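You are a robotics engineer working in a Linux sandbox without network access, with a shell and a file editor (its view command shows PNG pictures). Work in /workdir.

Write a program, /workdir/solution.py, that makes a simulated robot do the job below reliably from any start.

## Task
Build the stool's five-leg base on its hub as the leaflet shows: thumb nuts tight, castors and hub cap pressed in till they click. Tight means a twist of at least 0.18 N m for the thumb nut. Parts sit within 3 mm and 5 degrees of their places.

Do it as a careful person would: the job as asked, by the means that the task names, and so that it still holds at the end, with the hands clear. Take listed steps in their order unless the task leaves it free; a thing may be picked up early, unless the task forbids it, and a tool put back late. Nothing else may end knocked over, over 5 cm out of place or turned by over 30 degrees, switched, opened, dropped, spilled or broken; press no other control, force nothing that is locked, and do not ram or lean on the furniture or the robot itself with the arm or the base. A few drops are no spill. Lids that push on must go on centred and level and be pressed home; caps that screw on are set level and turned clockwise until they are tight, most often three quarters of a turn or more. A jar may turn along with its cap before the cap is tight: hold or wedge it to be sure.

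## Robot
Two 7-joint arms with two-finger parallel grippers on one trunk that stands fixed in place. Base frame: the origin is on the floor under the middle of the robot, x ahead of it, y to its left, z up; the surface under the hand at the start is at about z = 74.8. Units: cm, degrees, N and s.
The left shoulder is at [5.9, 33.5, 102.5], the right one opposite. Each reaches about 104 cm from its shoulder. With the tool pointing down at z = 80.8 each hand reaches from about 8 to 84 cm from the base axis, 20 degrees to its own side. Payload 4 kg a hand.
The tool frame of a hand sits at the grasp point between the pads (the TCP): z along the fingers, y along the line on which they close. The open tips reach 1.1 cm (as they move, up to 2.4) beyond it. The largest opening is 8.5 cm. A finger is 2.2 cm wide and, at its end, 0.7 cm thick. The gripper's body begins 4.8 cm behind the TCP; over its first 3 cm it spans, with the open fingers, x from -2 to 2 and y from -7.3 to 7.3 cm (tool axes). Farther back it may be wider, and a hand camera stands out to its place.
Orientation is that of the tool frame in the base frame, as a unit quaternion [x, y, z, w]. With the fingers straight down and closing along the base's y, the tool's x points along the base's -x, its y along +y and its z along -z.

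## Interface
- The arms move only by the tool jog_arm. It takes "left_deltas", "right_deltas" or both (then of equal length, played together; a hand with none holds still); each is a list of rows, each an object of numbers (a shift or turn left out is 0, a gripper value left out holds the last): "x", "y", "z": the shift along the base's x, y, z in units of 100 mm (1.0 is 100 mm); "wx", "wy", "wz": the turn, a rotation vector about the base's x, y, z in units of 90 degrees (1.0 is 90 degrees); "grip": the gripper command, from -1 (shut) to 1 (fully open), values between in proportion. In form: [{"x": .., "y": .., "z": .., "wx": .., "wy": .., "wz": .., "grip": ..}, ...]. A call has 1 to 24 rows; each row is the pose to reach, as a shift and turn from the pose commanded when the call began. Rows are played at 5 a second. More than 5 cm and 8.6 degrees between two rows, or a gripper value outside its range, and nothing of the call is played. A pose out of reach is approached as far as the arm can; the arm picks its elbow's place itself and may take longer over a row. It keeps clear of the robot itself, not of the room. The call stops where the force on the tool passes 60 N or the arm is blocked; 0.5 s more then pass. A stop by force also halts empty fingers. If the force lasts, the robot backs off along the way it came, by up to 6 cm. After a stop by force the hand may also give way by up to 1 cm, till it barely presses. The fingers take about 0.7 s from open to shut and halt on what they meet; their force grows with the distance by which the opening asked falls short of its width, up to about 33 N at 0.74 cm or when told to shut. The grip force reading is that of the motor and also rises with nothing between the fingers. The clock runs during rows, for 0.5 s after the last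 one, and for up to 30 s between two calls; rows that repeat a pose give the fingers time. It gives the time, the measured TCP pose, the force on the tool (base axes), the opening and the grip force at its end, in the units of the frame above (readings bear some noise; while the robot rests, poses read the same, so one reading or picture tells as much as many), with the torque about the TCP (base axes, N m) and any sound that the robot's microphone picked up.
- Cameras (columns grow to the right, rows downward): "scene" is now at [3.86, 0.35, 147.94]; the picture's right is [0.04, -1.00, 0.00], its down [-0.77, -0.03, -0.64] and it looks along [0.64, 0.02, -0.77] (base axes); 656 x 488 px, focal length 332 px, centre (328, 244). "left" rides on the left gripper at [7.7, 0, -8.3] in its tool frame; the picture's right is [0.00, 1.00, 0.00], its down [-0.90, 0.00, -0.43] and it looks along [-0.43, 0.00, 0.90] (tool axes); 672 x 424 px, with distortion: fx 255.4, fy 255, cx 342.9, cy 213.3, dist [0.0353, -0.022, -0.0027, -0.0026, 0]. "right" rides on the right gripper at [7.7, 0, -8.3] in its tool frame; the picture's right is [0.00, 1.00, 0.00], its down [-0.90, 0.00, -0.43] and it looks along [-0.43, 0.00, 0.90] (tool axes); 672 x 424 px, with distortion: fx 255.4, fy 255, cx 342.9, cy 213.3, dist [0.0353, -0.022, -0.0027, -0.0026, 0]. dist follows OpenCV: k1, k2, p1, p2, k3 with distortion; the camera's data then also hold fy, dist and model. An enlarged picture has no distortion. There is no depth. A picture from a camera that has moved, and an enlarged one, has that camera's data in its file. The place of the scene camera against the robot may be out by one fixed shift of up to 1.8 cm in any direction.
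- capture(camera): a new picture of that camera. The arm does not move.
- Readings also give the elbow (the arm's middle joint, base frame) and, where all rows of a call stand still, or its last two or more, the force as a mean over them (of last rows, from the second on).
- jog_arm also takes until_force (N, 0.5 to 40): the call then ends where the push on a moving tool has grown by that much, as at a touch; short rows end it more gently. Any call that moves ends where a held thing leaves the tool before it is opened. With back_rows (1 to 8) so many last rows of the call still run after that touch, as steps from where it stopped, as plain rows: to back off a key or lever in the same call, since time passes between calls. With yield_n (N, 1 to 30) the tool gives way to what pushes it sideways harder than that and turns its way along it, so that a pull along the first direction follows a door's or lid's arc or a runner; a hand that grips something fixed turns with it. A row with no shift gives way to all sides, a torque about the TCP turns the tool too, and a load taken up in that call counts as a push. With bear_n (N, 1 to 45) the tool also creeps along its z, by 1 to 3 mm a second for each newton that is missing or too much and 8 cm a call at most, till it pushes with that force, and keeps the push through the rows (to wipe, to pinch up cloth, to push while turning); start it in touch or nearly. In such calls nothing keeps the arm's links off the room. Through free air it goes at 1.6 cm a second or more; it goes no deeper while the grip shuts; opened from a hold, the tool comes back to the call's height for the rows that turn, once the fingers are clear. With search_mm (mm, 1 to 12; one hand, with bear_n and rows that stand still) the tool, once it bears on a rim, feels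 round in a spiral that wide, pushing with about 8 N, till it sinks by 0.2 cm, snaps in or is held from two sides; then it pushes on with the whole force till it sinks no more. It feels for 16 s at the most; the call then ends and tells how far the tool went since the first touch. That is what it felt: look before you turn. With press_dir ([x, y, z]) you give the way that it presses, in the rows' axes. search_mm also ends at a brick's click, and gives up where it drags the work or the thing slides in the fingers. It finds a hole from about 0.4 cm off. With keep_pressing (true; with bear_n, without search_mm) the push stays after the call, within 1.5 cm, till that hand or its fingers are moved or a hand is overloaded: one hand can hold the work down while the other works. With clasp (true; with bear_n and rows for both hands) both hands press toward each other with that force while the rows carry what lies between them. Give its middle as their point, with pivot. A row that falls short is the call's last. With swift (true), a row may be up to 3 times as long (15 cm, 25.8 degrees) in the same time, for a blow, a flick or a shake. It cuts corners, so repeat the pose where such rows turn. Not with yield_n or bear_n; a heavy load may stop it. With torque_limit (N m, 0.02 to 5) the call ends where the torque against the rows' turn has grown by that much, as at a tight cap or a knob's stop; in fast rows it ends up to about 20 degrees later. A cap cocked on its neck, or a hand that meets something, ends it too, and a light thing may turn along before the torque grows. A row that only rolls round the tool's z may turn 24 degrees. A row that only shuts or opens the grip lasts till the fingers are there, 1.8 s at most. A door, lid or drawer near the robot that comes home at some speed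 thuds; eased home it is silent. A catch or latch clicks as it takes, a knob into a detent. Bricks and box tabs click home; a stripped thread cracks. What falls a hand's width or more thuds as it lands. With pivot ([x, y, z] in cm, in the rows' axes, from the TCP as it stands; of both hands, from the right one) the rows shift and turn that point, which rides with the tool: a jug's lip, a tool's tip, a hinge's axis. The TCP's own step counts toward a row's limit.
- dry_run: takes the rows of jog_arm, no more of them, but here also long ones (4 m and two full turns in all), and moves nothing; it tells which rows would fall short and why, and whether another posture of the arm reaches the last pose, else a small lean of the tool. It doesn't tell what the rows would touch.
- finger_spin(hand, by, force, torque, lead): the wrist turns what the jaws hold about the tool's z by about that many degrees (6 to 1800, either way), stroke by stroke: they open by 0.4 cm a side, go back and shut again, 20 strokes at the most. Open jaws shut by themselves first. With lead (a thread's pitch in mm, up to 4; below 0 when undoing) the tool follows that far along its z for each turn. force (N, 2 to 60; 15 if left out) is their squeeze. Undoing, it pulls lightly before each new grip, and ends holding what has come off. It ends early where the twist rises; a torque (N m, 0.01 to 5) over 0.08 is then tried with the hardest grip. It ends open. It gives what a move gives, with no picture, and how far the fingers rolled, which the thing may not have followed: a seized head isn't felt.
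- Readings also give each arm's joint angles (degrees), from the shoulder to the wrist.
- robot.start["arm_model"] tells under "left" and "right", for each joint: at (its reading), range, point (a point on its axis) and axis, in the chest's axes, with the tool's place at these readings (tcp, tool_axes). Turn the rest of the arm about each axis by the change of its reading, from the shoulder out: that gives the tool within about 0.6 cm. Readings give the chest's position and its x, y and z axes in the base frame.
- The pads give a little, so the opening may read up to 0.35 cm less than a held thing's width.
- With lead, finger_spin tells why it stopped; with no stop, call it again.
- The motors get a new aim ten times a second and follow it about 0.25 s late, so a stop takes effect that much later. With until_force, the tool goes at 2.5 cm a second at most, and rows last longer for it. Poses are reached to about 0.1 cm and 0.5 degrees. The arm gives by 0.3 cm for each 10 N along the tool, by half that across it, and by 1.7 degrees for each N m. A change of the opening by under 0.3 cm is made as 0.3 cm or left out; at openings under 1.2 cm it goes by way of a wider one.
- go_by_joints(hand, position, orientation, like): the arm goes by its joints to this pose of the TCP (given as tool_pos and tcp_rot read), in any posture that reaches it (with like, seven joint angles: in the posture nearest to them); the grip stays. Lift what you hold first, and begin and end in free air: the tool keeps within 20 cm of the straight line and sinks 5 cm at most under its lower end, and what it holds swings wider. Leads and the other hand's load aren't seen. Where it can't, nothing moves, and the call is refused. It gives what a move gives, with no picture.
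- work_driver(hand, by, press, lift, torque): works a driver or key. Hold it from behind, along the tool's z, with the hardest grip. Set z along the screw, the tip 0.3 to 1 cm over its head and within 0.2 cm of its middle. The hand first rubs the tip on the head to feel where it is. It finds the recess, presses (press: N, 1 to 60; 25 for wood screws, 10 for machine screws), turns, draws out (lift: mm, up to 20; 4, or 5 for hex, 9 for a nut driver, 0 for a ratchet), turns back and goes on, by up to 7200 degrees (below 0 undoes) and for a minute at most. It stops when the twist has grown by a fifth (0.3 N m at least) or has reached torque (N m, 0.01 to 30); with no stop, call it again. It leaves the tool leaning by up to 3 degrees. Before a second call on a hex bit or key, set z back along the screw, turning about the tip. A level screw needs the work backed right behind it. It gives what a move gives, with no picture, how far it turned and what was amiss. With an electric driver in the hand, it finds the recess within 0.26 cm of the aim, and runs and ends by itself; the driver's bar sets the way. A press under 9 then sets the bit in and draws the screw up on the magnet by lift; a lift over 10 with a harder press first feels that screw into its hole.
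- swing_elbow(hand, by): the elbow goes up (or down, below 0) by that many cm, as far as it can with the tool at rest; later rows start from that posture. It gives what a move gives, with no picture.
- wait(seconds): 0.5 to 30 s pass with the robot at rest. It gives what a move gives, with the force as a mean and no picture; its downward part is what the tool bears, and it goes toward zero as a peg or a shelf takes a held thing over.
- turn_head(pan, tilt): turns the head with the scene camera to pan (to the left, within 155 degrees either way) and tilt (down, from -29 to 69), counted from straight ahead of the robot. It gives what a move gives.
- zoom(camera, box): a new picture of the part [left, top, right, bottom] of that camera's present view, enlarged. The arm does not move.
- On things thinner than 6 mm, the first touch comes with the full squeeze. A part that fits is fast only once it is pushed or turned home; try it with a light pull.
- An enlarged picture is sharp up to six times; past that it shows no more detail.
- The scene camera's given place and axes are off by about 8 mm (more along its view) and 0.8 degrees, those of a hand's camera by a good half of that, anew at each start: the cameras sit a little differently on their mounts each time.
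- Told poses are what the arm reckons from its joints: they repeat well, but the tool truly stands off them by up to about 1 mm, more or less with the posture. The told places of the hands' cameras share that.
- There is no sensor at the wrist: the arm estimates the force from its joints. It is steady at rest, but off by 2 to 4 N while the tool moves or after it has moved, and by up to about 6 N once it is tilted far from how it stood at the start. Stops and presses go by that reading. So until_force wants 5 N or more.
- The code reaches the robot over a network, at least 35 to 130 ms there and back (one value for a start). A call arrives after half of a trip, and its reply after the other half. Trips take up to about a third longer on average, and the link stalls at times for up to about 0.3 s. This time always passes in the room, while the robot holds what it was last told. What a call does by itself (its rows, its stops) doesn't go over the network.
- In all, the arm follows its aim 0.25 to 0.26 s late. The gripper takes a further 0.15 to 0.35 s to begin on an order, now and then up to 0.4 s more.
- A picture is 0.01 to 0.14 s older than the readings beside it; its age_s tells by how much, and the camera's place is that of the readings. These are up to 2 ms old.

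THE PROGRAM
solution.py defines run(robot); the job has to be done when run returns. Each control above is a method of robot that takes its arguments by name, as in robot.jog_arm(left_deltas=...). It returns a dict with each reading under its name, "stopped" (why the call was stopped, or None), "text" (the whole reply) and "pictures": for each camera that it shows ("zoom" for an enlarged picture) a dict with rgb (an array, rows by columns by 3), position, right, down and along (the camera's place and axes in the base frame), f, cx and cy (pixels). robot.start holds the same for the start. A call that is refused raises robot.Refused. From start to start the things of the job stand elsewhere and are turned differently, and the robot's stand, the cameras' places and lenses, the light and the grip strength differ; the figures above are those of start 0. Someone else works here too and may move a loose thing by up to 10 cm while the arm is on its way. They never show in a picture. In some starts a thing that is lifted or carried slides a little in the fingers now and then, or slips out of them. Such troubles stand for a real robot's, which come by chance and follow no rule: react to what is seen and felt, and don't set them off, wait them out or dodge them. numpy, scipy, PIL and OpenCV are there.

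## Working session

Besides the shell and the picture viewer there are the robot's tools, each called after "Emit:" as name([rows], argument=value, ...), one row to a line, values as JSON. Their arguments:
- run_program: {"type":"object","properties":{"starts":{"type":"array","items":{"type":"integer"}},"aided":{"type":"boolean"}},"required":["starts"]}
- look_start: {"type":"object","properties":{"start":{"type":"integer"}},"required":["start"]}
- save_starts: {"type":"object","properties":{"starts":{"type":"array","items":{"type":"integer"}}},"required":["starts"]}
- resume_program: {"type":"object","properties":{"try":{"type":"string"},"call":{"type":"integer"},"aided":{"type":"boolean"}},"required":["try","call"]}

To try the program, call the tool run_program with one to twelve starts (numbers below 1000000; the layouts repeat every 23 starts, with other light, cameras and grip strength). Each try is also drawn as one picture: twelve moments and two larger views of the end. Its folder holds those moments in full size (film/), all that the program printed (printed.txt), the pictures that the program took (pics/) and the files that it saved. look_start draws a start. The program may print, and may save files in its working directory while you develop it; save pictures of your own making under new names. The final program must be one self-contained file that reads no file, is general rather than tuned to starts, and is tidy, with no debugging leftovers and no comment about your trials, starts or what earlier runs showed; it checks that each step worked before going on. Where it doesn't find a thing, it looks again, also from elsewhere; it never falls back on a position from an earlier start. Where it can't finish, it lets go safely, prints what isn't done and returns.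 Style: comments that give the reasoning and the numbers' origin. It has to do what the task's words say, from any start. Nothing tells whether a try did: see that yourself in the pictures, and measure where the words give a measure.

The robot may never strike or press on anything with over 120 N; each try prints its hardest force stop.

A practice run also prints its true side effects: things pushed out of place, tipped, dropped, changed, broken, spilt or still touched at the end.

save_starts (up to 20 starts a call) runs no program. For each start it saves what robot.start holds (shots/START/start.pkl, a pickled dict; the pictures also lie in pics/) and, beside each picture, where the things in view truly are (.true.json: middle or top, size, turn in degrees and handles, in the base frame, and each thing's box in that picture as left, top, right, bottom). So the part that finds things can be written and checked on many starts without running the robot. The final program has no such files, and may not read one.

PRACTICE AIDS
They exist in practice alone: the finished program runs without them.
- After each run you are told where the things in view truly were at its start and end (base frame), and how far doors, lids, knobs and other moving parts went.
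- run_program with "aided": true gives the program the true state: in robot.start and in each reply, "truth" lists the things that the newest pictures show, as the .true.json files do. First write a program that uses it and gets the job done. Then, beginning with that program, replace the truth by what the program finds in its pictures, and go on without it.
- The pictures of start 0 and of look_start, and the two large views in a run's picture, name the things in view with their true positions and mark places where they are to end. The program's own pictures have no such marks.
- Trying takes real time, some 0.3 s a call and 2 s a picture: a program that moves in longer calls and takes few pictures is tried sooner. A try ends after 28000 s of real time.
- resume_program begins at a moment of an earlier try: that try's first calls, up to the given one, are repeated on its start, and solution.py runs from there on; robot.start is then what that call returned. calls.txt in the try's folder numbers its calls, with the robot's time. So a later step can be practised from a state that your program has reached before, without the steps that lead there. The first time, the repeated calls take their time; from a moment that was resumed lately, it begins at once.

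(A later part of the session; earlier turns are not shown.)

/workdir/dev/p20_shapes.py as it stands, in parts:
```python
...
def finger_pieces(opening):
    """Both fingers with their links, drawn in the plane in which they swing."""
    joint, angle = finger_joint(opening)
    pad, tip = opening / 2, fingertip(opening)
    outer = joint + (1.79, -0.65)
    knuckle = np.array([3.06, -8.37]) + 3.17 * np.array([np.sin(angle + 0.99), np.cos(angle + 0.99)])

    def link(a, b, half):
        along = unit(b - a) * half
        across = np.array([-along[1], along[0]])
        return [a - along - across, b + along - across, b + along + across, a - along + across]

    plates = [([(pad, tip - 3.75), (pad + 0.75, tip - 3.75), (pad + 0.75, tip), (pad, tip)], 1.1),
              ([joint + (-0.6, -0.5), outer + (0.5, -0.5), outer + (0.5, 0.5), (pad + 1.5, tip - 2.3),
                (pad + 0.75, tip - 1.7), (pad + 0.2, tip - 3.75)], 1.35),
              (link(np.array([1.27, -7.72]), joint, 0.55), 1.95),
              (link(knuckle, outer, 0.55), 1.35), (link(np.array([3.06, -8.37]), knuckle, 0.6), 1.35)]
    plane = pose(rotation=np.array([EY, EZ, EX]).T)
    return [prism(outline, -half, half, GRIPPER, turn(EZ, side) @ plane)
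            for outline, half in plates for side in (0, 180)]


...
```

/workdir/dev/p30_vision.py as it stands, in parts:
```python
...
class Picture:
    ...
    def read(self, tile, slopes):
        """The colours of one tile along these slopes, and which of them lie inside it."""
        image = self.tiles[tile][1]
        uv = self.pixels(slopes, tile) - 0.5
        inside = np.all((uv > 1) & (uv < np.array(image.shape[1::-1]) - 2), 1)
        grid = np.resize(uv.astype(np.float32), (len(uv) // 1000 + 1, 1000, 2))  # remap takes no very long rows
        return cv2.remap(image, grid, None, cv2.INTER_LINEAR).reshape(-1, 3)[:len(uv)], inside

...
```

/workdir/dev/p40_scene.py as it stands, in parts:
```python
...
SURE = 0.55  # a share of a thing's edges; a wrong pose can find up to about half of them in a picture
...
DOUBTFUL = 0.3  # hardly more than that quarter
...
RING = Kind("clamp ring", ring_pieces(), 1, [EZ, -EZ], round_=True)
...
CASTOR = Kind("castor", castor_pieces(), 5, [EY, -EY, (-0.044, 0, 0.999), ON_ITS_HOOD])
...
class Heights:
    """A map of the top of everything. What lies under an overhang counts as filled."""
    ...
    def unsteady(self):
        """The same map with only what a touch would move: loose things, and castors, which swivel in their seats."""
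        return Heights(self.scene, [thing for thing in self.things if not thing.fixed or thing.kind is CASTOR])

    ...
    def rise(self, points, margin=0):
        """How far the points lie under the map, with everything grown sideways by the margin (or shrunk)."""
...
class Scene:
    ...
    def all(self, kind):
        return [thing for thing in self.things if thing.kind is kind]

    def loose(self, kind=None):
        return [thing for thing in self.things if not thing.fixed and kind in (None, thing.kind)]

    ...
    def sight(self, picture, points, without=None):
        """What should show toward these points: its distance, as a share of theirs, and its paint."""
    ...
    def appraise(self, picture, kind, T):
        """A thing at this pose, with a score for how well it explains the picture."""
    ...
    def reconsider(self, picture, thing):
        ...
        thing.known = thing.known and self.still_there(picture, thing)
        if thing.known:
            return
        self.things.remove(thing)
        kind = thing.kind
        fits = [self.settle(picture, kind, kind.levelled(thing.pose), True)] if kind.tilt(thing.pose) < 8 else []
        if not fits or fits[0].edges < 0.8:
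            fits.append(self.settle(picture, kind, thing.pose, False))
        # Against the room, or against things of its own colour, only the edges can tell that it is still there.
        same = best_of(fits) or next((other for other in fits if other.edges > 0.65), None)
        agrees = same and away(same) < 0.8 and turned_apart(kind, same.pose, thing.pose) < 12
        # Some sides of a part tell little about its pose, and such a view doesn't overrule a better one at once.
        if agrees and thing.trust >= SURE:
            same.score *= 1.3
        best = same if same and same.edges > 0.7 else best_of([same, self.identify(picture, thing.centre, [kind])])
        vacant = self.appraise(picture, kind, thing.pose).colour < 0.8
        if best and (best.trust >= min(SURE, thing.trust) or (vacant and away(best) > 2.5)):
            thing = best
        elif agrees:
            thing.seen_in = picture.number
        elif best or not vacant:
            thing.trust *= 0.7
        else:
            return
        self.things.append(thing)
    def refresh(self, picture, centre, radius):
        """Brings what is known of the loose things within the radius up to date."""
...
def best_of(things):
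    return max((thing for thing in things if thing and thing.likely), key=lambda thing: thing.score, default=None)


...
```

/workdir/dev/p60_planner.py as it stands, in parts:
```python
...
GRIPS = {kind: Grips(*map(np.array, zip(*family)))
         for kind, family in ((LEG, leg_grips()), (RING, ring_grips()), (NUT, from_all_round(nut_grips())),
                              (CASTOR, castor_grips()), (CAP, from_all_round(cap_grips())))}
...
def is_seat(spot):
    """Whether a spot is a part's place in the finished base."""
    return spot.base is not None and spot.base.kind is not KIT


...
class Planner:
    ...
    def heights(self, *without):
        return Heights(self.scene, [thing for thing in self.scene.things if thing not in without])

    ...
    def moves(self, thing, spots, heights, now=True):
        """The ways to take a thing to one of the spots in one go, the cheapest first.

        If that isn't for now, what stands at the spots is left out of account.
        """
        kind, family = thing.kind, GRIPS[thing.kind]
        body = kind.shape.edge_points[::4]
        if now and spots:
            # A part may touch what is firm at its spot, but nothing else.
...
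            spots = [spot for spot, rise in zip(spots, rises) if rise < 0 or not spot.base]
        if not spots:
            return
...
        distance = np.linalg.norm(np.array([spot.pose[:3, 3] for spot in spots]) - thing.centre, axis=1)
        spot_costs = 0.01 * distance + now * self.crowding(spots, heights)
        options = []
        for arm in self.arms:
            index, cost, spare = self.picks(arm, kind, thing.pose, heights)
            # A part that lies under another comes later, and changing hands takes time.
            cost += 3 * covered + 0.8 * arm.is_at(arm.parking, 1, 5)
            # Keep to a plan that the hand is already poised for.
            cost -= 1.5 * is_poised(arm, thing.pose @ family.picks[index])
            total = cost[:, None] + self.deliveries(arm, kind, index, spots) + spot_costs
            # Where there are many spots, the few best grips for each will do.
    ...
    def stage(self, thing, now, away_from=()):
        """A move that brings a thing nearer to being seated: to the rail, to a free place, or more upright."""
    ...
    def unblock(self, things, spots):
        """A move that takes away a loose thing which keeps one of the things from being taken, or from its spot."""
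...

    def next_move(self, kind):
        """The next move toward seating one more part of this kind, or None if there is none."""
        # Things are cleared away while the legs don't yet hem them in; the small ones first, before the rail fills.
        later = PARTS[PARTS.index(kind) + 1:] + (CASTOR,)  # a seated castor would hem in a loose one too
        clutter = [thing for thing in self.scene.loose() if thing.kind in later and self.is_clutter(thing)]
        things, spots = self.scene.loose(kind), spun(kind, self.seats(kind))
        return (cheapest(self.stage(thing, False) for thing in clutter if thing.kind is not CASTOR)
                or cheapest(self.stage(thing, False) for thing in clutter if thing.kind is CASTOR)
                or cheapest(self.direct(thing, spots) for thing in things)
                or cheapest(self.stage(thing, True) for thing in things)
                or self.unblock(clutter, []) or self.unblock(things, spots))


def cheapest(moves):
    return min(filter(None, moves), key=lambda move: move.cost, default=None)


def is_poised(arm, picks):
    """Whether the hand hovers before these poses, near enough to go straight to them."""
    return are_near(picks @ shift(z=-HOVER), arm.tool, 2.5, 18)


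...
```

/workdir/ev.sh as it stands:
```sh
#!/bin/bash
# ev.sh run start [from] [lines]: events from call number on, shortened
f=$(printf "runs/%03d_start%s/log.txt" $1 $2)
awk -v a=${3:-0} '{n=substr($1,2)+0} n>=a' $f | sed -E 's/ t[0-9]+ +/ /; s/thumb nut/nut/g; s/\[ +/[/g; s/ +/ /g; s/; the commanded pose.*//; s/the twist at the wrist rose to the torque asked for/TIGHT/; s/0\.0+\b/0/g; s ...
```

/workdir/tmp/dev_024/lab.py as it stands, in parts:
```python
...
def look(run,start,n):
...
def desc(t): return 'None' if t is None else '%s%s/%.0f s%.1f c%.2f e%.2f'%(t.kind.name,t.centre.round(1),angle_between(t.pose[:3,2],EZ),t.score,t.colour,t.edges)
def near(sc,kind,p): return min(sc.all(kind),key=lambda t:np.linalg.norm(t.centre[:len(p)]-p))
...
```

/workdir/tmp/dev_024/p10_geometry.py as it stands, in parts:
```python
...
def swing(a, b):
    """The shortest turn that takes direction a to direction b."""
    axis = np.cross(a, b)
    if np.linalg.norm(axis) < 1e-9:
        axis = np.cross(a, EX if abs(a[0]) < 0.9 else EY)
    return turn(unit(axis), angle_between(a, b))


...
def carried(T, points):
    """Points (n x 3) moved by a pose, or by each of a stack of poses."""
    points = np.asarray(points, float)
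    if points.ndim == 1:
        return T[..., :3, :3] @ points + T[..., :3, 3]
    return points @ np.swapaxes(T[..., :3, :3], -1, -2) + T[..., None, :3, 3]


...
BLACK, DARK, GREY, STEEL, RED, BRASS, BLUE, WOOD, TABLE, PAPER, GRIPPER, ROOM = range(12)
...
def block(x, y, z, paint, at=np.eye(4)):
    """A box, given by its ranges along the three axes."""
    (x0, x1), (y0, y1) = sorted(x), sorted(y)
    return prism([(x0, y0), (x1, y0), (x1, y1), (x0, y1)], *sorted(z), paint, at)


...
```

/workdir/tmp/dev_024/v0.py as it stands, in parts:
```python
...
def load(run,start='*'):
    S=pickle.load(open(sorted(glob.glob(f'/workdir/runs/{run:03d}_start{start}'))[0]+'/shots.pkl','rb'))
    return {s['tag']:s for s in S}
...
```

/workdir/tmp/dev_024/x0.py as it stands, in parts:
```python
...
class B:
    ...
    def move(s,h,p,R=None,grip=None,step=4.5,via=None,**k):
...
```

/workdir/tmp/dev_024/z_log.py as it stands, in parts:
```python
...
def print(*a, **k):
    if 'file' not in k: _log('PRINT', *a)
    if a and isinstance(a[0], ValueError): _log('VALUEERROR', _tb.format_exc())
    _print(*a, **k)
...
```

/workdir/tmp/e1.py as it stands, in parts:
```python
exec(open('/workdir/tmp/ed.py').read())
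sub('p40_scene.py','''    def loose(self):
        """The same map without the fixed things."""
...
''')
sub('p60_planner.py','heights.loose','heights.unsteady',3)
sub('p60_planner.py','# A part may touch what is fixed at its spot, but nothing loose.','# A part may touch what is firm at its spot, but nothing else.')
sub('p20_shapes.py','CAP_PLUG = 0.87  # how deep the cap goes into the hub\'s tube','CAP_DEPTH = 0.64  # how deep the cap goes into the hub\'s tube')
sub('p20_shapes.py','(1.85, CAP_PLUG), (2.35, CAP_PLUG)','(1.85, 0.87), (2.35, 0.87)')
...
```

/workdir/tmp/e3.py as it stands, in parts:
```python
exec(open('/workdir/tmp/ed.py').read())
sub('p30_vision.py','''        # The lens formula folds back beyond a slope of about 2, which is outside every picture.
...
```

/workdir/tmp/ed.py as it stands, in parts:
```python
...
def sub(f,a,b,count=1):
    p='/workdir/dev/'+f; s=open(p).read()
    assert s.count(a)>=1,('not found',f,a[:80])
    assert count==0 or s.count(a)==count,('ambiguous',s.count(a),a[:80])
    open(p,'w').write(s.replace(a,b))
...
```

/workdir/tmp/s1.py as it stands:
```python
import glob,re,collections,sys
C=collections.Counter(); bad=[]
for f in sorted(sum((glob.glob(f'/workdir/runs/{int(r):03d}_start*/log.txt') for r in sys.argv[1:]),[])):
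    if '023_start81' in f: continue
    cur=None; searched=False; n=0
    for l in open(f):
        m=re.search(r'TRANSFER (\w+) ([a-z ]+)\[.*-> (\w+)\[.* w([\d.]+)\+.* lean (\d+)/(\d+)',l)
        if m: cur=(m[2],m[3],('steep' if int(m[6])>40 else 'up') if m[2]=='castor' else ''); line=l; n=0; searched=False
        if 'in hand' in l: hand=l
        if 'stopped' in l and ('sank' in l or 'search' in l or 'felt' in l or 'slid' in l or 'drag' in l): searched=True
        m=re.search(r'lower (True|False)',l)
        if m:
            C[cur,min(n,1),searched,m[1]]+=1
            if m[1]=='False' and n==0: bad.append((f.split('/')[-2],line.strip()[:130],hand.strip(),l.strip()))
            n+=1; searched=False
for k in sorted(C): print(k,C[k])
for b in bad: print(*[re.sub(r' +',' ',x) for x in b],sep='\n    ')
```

View /workdir/tmp/a.png

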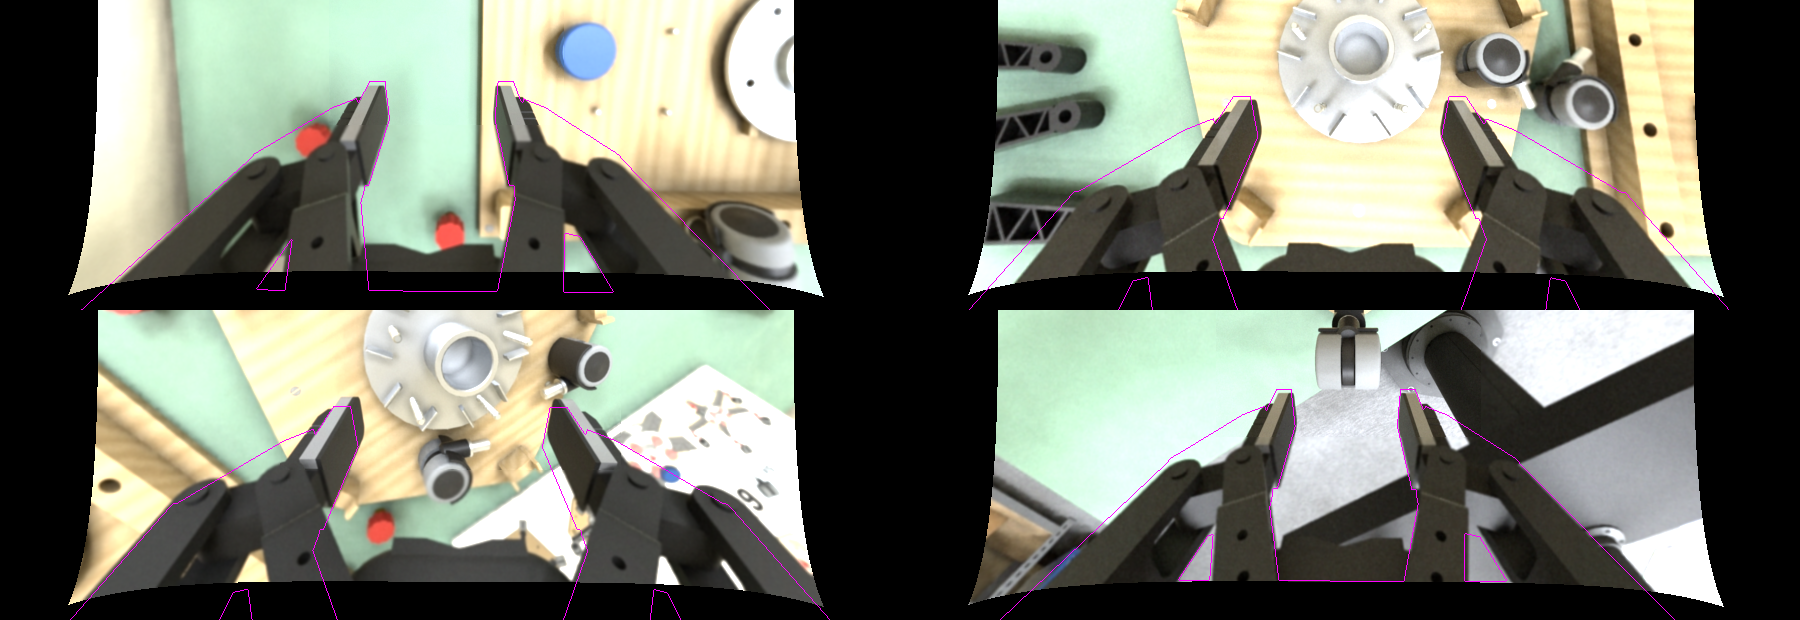

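```bash
cd /workdir; cat > tmp/e4.py <<'E'
exec(open('/workdir/tmp/ed.py').read())
sub('p20_shapes.py','''    """Both fingers with their links, drawn in the plane in which they swing."""''','''    """Both fingers with their links, drawn in the plane in which they swing, and the palm between them."""''')
sub('p20_shapes.py','''            for outline, half in plates for side in (0, 180)]
''','''            for outline, half in plates for side in (0, 180)] + [block((-2, 2), (-3, 3), (-6.2, -4.8), GRIPPER)]
''')
sub('p40_scene.py','''        # Against the room, or against things of its own colour, only the edges can tell that it is still there.
        same = best_of(fits) or next((other for other in fits if other.edges > 0.65), None)
''','''        # Against the room, or against things of its own colour, only the edges can tell that it is still there.
        enough = 0.5 if thing.trust >= SURE else 0.65
        same = best_of(fits) or next((other for other in fits if other.edges > enough), None)
''')
sub('p40_scene.py','''        vacant = self.appraise(picture, kind, thing.pose).colour < 0.8
''','''        against_room = np.mean(self.sight(picture, carried(thing.pose, kind.shape.corners))[1] >= PAPER) > 0.4
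        vacant = self.appraise(picture, kind, thing.pose).colour < 0.8 and not (against_room and thing.trust > DOUBTFUL)
''')
E
python tmp/e4.py; ./mk.sh 2>/dev/null | head -1; cat > tmp/c10.py <<'E'
exec(open('/workdir/dev/lab.py').read())
sc,pic,d=look(26,121,190); t=near(sc,CASTOR,(45,-25.5))
sc.refresh(pic,t.centre,13); print([desc(t) for t in sc.all(CASTOR)])
sc,pic,d=look(26,121,190); t=near(sc,CASTOR,(45,-25.5)); sc.things.remove(near(sc,CASTOR,(33,-25.5)))
sc.refresh(pic,t.centre,13); print([desc(t) for t in sc.all(CASTOR)])
sc,pic,d=look(26,121,195); t=near(sc,CASTOR,(67,-39.5))
sc.refresh(pic,t.centre,13); print([desc(t) for t in sc.all(CASTOR)])
E
python tmp/c10.py; cat tmp/t12.py | head -30
```

```text
2498 solution.py
['castor[ 51.7 -49.6  76.3]/90 s0.0 c0.00 e0.41', 'castor[ 42.1 -20.2  76.3]/90 s0.0 c0.00 e0.74', 'castor[ 53.1 -23.4  78.7]/3 s165.0 c2.00 e0.75', 'castor[ 44.8 -25.4  78.7]/3 s100.9 c0.84 e0.60', 'castor[ 33.  -25.5  78.7]/3 s0.0 c0.00 e0.81']
['castor[ 51.7 -49.6  76.3]/90 s0.0 c0.00 e0.41', 'castor[ 42.1 -20.2  76.3]/90 s0.0 c0.00 e0.74', 'castor[ 53.1 -23.4  78.7]/3 s165.0 c2.00 e0.75', 'castor[ 44.8 -25.4  78.7]/3 s100.9 c0.84 e0.60']
['castor[ 51.7 -49.6  76.3]/90 s0.0 c0.00 e0.41', 'castor[ 42.1 -20.2  76.3]/90 s0.0 c0.00 e0.74', 'castor[ 53.1 -23.4  78.7]/3 s0.0 c0.00 e0.75', 'castor[ 44.8 -25.4  78.7]/3 s0.0 c0.00 e0.60']
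# plan on from a recorded state: t12.py run start look
exec(open('/workdir/tmp/t10.py').read().split("if __name__")[0])
def play(sc,n=40,verbose=True):
    arms=[Arm(L,'left',sc.bearing),Arm(L,'right',sc.bearing)]
    for a in arms: put(a,a.parking)
    P=Planner(sc,arms); out=[]
    for i in range(n):
        kind=next((k for k in PARTS if P.seats(k)),None)
        if kind is None: break
        t0=time.time(); m=P.next_move(kind)
        if m is None: out.append('STUCK '+kind.name); break
        G=m.spot.pose@m.hold
        if not is_seat(m.spot) or m.cost>4: out.append('%-9s %s %s/%.0f->%s %s c%.1f sp%.1f w%.1f lean %.0f/%.0f t%.1f'%(m.thing.kind.name,m.arm.name[0],m.thing.centre[:2].round(),angle_between(m.thing.pose[:3,2],EZ),m.spot.pose[:2,3].round(),m.spot.base.kind.name if m.spot.base else '-',m.cost,m.spare,m.width,lean_of(m.pick),lean_of(G),time.time()-t0))
        m.thing.pose=m.spot.pose; m.thing.fixed=is_seat(m.spot)
        if m.thing.fixed: P.visited.clear()
        else: P.visited.append(m.thing.centre)
        for a in arms: put(a,a.parking)
        put(m.arm,G@shift(z=-8))
    return i,out
if __name__=='__main__':
  for a in sys.argv[1:]:
    r,s,n=map(int,a.split(',')); sc,pic,d=look(r,s,n); i,out=play(sc); print(a,i,'moves'); print('\n'.join('    '+o for o in out))
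```

```bash
cd /workdir; cat > tmp/audit.py <<'E'
# audit.py runs: things missing from the map for several looks, and things that moved although not held
import sys,glob,pickle,numpy as np,re
C={'leg':(6.25,0,1.2),'castor':(0,0,-1.4),'thumb nut':(0,0,1.2),'clamp ring':(0,0,.6)}
N={'stool leg':'leg','stool castor':'castor','thumb nut':'thumb nut','clamp ring':'clamp ring'}
for run in sys.argv[1:]:
  for D in sorted(glob.glob('/workdir/runs/%03d_start*'%int(run))):
    log=open(D+'/log.txt').read()
    tr=[int(m) for m in re.findall(r'^#(\d+) t\d+ TRANSFER',log,re.M)]
    if not tr: continue
    miss={}; out=[]; prev=None
    for f in sorted(glob.glob(D+'/look*.pkl')):
        n=int(f[-8:-4])
        if n<tr[0]-8: continue
        d=pickle.load(open(f,'rb')); T=[t for t in d['truth'] or [] if t['name'] in N]
        M=[(a,(b@np.array([*C[a],1]))[:3],fx,e) for a,b,fx,e in d['things'] if a in C]
        now={}
        for t in T:
            c=np.array(t['centre']); L=[np.linalg.norm(m[1]-c) for m in M if m[0]==N[t['name']]]
            if min(L,default=99)>2.0:
                key=(N[t['name']],*c.round(0)); now[key]=miss.get(key,[])+[n]
        for k,v in miss.items():
            if k not in now and len(v)>=3 and any(v[0]<x<v[-1] for x in tr): out.append('unmapped %s %s #%d-%d'%(k[0],np.array(k[1:]).astype(int),v[0],v[-1]))
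        miss=now
        if prev is not None and len(prev)==len(T):
            mv=[(a,b) for a,b in zip(prev,T) if a['name']==b['name'] and (np.linalg.norm(np.array(a['centre'])-b['centre'])>0.35)]
            tool=d['tool'][:3,3] if d['tool'] is not None else None
            for a,b in mv:
                held=any(p is not None and np.linalg.norm(p-np.array(x['centre']))<(9 if 'leg' in a['name'] else 6) and o<6.2 for p,o,x in((tool,d['opening'] or 9,b),(ptool,pop or 9,a)))
                if not held: out.append('moved %s %s->%s #%d'%(N[a['name']],a['centre'],b['centre'],n))
        prev=T; ptool=d['tool'][:3,3] if d['tool'] is not None else None; pop=d['opening']
    print(D.split('/')[-1],*out,sep='\n    ')
E
python tmp/audit.py 26 24
```

```text
026_start120
    unmapped castor [ 60 -11  77] #85-215
026_start121
    unmapped castor [ 33 -26  79] #195-213
    moved castor [33.1, -25.5, 78.6]->[32.4, -26.4, 78.6] #229
    moved castor [42.2, -20.2, 76.2]->[70.6, 28.5, 76.2] #229
026_start122
026_start123
026_start124
026_start125
026_start126
    moved thumb nut [76.3, -30.4, 76.0]->[67.1, -29.6, 76.0] #95
    moved castor [77.7, -23.8, 78.6]->[80.7, -17.1, 76.9] #804
026_start127
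    moved castor [42.8, -31.1, 78.6]->[43.4, -31.6, 78.6] #469
026_start128
    moved castor [46.2, -14.2, 77.4]->[50.0, -8.4, 77.4] #196
    moved clamp ring [35.0, -42.3, 76.2]->[35.8, -24.6, 77.0] #524
    moved castor [39.9, -30.5, 78.6]->[42.6, -31.3, 78.6] #524
    moved castor [28.2, -30.4, 78.6]->[27.9, -30.9, 78.6] #524
024_start101
024_start104
    moved leg [55.7, 25.0, 75.2]->[62.5, 18.5, 75.2] #360
    moved castor [42.5, -30.8, 78.6]->[42.3, -30.3, 78.6] #494
024_start107
    moved leg [47.9, 31.0, 75.2]->[54.9, 33.5, 75.2] #179
    unmapped leg [55 34 75] #179-232
024_start110
024_start112
    unmapped leg [59 25 75] #271-327
    moved castor [68.1, -29.5, 78.6]->[72.5, -16.5, 75.4] #772
024_start118
024_start73
    moved castor [47.5, -14.2, 78.6]->[77.2, -2.6, 76.4] #758
    moved castor [69.6, -29.1, 77.2]->[69.0, -29.5, 77.6] #855
024_start79
    moved clamp ring [51.6, -35.9, 76.2]->[56.1, -14.7, 75.8] #502
024_start81
    moved clamp ring [41.3, -39.7, 76.2]->[28.4, -39.5, 0.6] #450
    moved castor [42.5, -30.8, 78.6]->[44.9, -28.5, 78.6] #450
```

```bash
cd /workdir; cat > tmp/e5.py <<'E'
exec(open('/workdir/tmp/ed.py').read())
sub('p60_planner.py','''        kind, family = thing.kind, GRIPS[thing.kind]
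        body = kind.shape.edge_points[::4]
        if now and spots:
            # A part may touch what is firm at its spot, but nothing else.
            rises = heights.unsteady.rise(carried(np.array([spot.pose for spot in spots]), body), 0.4).max(1)
            spots = [spot for spot, rise in zip(spots, rises) if rise < 0 or not spot.base]
        if not spots:
            return
        covered = heights.unsteady.rise(carried(thing.pose, body), -0.2).max() > 0.5
''','''        kind, family = thing.kind, GRIPS[thing.kind]
        if now and spots:
            # A part may touch what is firm at its spot, but nothing else. In the rail it mustn't hang over
            # anything either, which would catch on it when lifted.
            bodies = carried(np.array([spot.pose for spot in spots]), kind.shape.edge_points[::4])
            bodies[[not is_seat(spot) for spot in spots], :, 2] = heights.table_height + 0.1
            rises = heights.unsteady.rise(bodies, 0.4).max(1)
            spots = [spot for spot, rise in zip(spots, rises) if rise < 0 or not spot.base]
        if not spots:
            return
        covered = lies_under(thing, heights.unsteady)
''')
sub('p60_planner.py','''        return (cheapest(self.stage(thing, False) for thing in clutter if thing.kind is not CASTOR)
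''','''        move = (cheapest(self.stage(thing, False) for thing in clutter if thing.kind is not CASTOR)
''')
sub('p60_planner.py','''                or self.unblock(clutter, []) or self.unblock(things, spots))
''','''                or self.unblock(clutter, []) or self.unblock(things, spots))
        return move and (self.uncover(move.thing) or move)
''')
sub('p60_planner.py','''    def next_move(self, kind):
''','''    def uncover(self, thing):
        """A move that takes away something which lies on a thing, or None."""
        on_top = [other for other in self.scene.loose() if other is not thing
                  and np.linalg.norm(other.centre - thing.centre) < other.kind.shape.radius + thing.kind.shape.radius
                  and lies_under(thing, Heights(self.scene, [other]))
                  and not lies_under(other, Heights(self.scene, [thing]))]
        return cheapest(self.stage(other, False, (other, thing)) for other in on_top)

    def next_move(self, kind):
''')
sub('p60_planner.py','''def is_poised(arm, picks):
''','''def lies_under(thing, heights):
    """Whether something on the map reaches over a thing, by more than their poses are in doubt."""
    return heights.rise(carried(thing.pose, thing.kind.shape.edge_points[::4]), -0.2).max() > 0.5


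def is_poised(arm, picks):
''')
E
python tmp/e5.py; ./mk.sh 2>&1 | grep -v "local self"; cat > tmp/c11.py <<'E'
exec(open('/workdir/dev/lab.py').read())
for run,s,n in ((24,81,431),(26,127,460),(24,104,485)):
    sc,pic,d=look(run,s,n); r=sc.all(RING)[0]
    H=Heights(sc,[t for t in sc.loose() if t is not r]); b=carried(r.pose,RING.shape.edge_points[::4])
    print([round(H.rise(b,m).max(),1) for m in (-0.2,0,0.2,0.4,0.6,0.8)], r.centre)
sc,pic,d=look(26,120,120); print([desc(t) for t in sc.all(CASTOR)],[(t['centre'],t['tilt']) for t in d['truth'] if 'castor' in t['name']])
E
python tmp/c11.py; python tmp/t12.py 24,81,431 26,127,62
```

```text
2514 solution.py
[np.float64(6.0), np.float64(6.3), np.float64(6.3), np.float64(6.4), np.float64(6.4), np.float64(6.5)] [ 41.37 -39.68  76.16]
[np.float64(6.0), np.float64(6.2), np.float64(6.4), np.float64(6.4), np.float64(6.4), np.float64(6.4)] [ 41.22 -39.63  76.11]
[np.float64(6.0), np.float64(6.0), np.float64(6.2), np.float64(6.4), np.float64(6.4), np.float64(6.4)] [ 41.4  -39.74  76.15]
['castor[46.6 -3.6 77.3]/90 s0.0 c0.00 e0.43', 'castor[62.2 -8.9 77.3]/90 s0.0 c0.00 e0.40', 'castor[ 82.3 -24.   76.1]/90 s0.0 c0.00 e0.41', 'castor[ 44.8 -15.4  76.4]/80 s0.0 c0.00 e0.74', 'castor[ 58.9 -20.2  76.1]/90 s0.0 c0.00 e0.83'] [([44.8, -15.3, 76.5], 80), ([46.6, -3.5, 77.4], 90), ([58.9, -20.1, 76.2], 90), ([60.3, -11.2, 77.4], 90), ([82.1, -23.9, 76.2], 90)]
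24,81,431 17 moves
    castor    r [ 43. -31.]/0->[ 64. -55.] - c11.9 sp2.0 w4.8 lean 45/45 t3.2
    thumb nut r [ 70. -24.]/90->[ 52. -37.] - c4.4 sp2.0 w2.6 lean 46/45 t1.8
    castor    r [ 65. -44.]/90->[ 68. -30.] kit c5.0 sp2.0 w4.8 lean 45/45 t2.4
    castor    r [ 65. -54.]/90->[ 61. -31.] kit c5.1 sp2.0 w4.8 lean 45/45 t1.1
    hub cap   r [ 77. -31.]/0->[ 70. -17.] - c0.7 sp2.0 w4.7 lean 15/15 t2.0
26,127,62 26 moves
    thumb nut r [ 48. -26.]/0->[ 52. -41.] - c2.1 sp2.0 w2.6 lean 0/0 t7.1
    thumb nut r [ 36. -23.]/0->[42. 14.] - c0.7 sp2.0 w2.6 lean 0/0 t2.3
    thumb nut r [ 60. -23.]/89->[ 62. -39.] - c4.4 sp2.0 w2.6 lean 29/60 t1.1
    castor    r [ 56. -32.]/47->[ 66. -28.] kit c1.2 sp2.0 w4.4 lean 17/30 t1.6
    castor    r [ 69. -11.]/68->[ 49. -29.] kit c2.6 sp2.0 w4.8 lean 24/45 t1.5
    castor    r [ 49. -18.]/90->[ 38. -29.] kit c6.1 sp2.0 w4.3 lean 30/64 t0.9
    castor    r [ 42. -10.]/90->[ 57. -31.] kit c8.0 sp2.0 w4.3 lean 30/64 t0.5
    castor    r [58. -6.]/90->[ 69. -55.] - c8.5 sp2.0 w4.3 lean 0/0 t1.9
    leg       l [69. 33.]/0->[ 51. -10.] hub c8.1 sp2.0 w2.5 lean 19/19 t0.1
    castor    r [ 70. -54.]/90->[ 68. -30.] kit c4.8 sp2.0 w4.8 lean 45/45 t1.1
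```

```bash
cd /workdir; ./ev.sh 26 125 301 24 170; grep -B3 "PRINT the right arm fell" runs/026_start122/log.txt | cut -c1-200;  grep -h "out of reach, appr" runs/026_start*/calls.log | grep jog_arm | sed -E 's/F\[.*T\[[^]]*\]//' | cut -c1-250; python tmp/s1.py 26 24 | tail -12
```

```text
#301 TRANSFER right castor[67.8 -21.1 76.7]/98 e0.70 -> kit[75. -24. 80.] c9.5 w4.4+0.8 lean 44/61
#307 between True e0.82 [-0.28 0.16 0.17] 0.3 true[-0.13 0.28 0.13]/98
#313 in hand [0.16 -0.18 -0.21 -1.72 0.63 -3.6 ] goal [-0.02 -0.06 -0.01] true[0.05 -0.06 -0.12]/1
#317 stopped stopped in row 1 (right hand): it sank and bears again, or is held from two sides
#318 lower False [-0.26 0.23 0.84 -1.12 -0.06 0.98] F [1.2, 1.3, 0.6]
#321 in hand [-0.12 0 -0.06 0.08 1.33 -0.69] goal [-0.03 -0.06 0 ] true[0.12 -0.07 -0.12]/6
#325 stopped stopped in row 1 (right hand): it sank and bears again, or is held from two sides
#326 lower False [-0.25 0.22 0.71 -0.85 0.6 0.17] F [2.0, 1.4, 1.5]
#329 in hand [-0.06 -0.02 0 -0.02 0.61 -0.66] goal [-0.04 -0.07 0 ] true[0.05 -0.07 -0.1 ]/5
#333 stopped stopped in row 1 (right hand): it sank and bears again, or is held from two sides
#334 lower False [-0.13 0.17 0.37 -1.05 2.04 -0.22] F [0.9, 1.1, 0.9]
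#335 PRINT the castor doesn't go in; it is set down to be taken anew
#335 refuge [71.41 -50.63 76.2 ] [0 1. 0.] 35.17467499108675
#340 in hand [0.01 0.12 -0.01 0.67 0.45 1.3 ] goal [0 0 0.] true[-0.12 0.12 0.02]/89
#343 lower True [0 0.03 0.03 -0.02 0.45 0.18] F [-1.1, 0, 6.1]
#347 study castor[72. -49.4 76.2]/90 e0.55
#360 cross 3 castor[72. -49.4 76.2]/89 e0.66 [0 1. 0.02] true[-0.11 0.11 -0.01]/90
#360 inspect right leg[54.5 19.5 75.2]/0 e0.85 -> hub[62. 5. 78.] c1.0 w3.0+2.0 lean 15/15
#365 TRANSFER right leg[54.6 19.4 75.2]/0 e0.88 -> hub[62. 5. 78.] c-0.6 w3.0+2.0 lean 15/15
#372 between True e0.89 [0.02 0.03 0.1 ] 0.4 true[0.06 -0.1 -0.01]/0
#375 stopped stopped in row 4 (right hand): the held thing left the tool
#375 PRINT a part slipped out of the fingers
#376 look everywhere; missing []
#387 table 20 ['hub[61.5 -0.4 77.8]/0 e0.25', 'kit[61.6 -33.3 75.6]/0 e0.39', 'leaflet[88.1 9.3 87.3]/0 e0.45', 'clamp ring[51.5 -35.9 76.2]/0 e0.61', 'castor[72. -49.4 7
#174 t311    in hand [-0.04  0.05  0.02  0.13 -0.47  0.74] goal [-0.07  0.08  0.01] true[ 0.06 -0.08 -0.17]/1
#177 t318    lower True [ 0.03  0.03  0.03 -0.05  0.09 -0.08] F [-0.7, -1.0, 6.5]
#181 t322 inspect right castor[43.7 14.3 77.2]/105 e0.36 -> kit[ 60. -10.  80.] c7.6 w4.3+2.0 lean 41/64
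#186 t337 PRINT the right arm fell short of a pose
135 t260 jog_arm left 23  p[43.42, -26.16, 83.77]  w5.56 q[80, 74, -2, 50, 68, 81, 23]  {'left hand out of reach, approached as far as the arm can': 'row 1 (row 1: the arm would meet the other arm; short by 1.1 cm and 0.0 degrees)'}
138 t262 jog_arm left 17  p[43.42, -26.16, 83.77]  w6.55 q[80, 74, -2, 50, 68, 81, 23]  {'left hand out of reach, approached as far as the arm can': 'row 1 (row 1: the arm would meet the other arm; short by 1.1 cm and 0.0 degrees)'}
186 t337 jog_arm right 19  p[38.6, 18.63, 85.4]  w6.37 q[60, 73, -53, 45, -102, -108, 176]  {'right hand out of reach, approached as far as the arm can': 'row 18 (row 18: joint 7 at its end (1 is at the shoulder); short by 0.7 cm and 3.0 degrees)'}
192 t349 jog_arm right 16  p[45.8, -57.97, 95.37]  w6.37 q[-67, 81, -122, 99, -95, -118, 176]  {'right hand out of reach, approached as far as the arm can': 'row 6 (row 6: joint 6, 7 at its end (1 is at the shoulder); short by 2.0 cm and 1.0 degrees)
193 t350 jog_arm right 6  p[45.79, -57.84, 97.52]  w6.37 q[-66, 78, -123, 97, -97, -118, 175]  {'right hand out of reach, approached as far as the arm can': 'row 2 (row 2: joint 6, 7 at its end (1 is at the shoulder); short by 0.8 cm and 0.0 degrees)
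660 t1981 jog_arm left 11  p[39.08, -24.72, 83.84]  w5.68 q[82, 64, 6, 57, 43, 71, 66]  {'left hand out of reach, approached as far as the arm can': 'row 9 (row 9: the arm would meet the other arm; short by 0.9 cm and 0.0 degrees)'}
184 t428 jog_arm left 18  p[39.87, -18.07, 82.18]  w3.36 q[92, 69, 24, 64, 37, 70, -122]  {'left hand out of reach, approached as far as the arm can': 'row 17 (row 17: the arm would meet the other arm; short by 1.1 cm and 1.0 degrees)'}
024_start118
    #160 t319 TRANSFER right castor[ 35. -15.8 76.8]/98 e0.69 -> kit[ 65. -20. 80.] c3.5 w4.8+2.0 lean 40/60
    #172 t340 in hand [ 0.04 -0. -0.01 0.06 -0.06 0.02] goal [-0.05 0.02 -0. ] true[ 0.09 -0.14 0.06]/1
    #175 t347 lower False [-0.08 -0.09 -0.21 -0.32 -0.14 -0.15] F [1.6, 4.5, -1.8]
024_start73
    #508 t1799 TRANSFER left castor[ 47.4 -15.6 78.7]/3 e0.83 -> leg[39. -2. 83.] c-1.3 w4.4+2.0 lean 3/0
    #519 t1813 in hand [ 0.03 -0.03 0.1 -0.06 1.03 -0.48] goal [-0.15 0.04 0. ] true[ 0.09 0.02 -0.61]/0
    #524 t1837 lower False [-0.14 0.07 0.63 -0.28 0.06 1.82] F [3.9, -3.9, 2.5]
026_start125
    #301 t651 TRANSFER right castor[ 67.8 -21.1 76.7]/98 e0.70 -> kit[ 75. -24. 80.] c9.5 w4.4+0.8 lean 44/61
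    #313 t673 in hand [ 0.16 -0.18 -0.21 -1.72 0.63 -3.6 ] goal [-0.02 -0.06 -0.01] true[ 0.05 -0.06 -0.12]/1
    #318 t686 lower False [-0.26 0.23 0.84 -1.12 -0.06 0.98] F [1.2, 1.3, 0.6]
```

```bash
cd /workdir; ls; cat mk.sh; wc -l dev/p*.py solution.py; ls runs | tail -12
```

```text
__pycache__
dev
ev.sh
mk.sh
mont.py
pics
runs
sh.py
shots
solution.py
start0
tmp
#!/bin/bash
# mk.sh [final]
cd /workdir; cat dev/p[0-9][0-9]_*.py > solution.py
[ "$1" == final ] || cat dev/z_log.py >> solution.py
python -m py_compile solution.py && wc -l solution.py; python tmp/lint.py
    20 dev/p00_head.py
   188 dev/p10_geometry.py
   143 dev/p20_shapes.py
   233 dev/p30_vision.py
   474 dev/p40_scene.py
   326 dev/p50_robot.py
   472 dev/p60_planner.py
   560 dev/p70_job.py
  2514 solution.py
  4930 total
024_start79
024_start81
025_start79
026_start120
026_start121
026_start122
026_start123
026_start124
026_start125
026_start126
026_start127
026_start128
```

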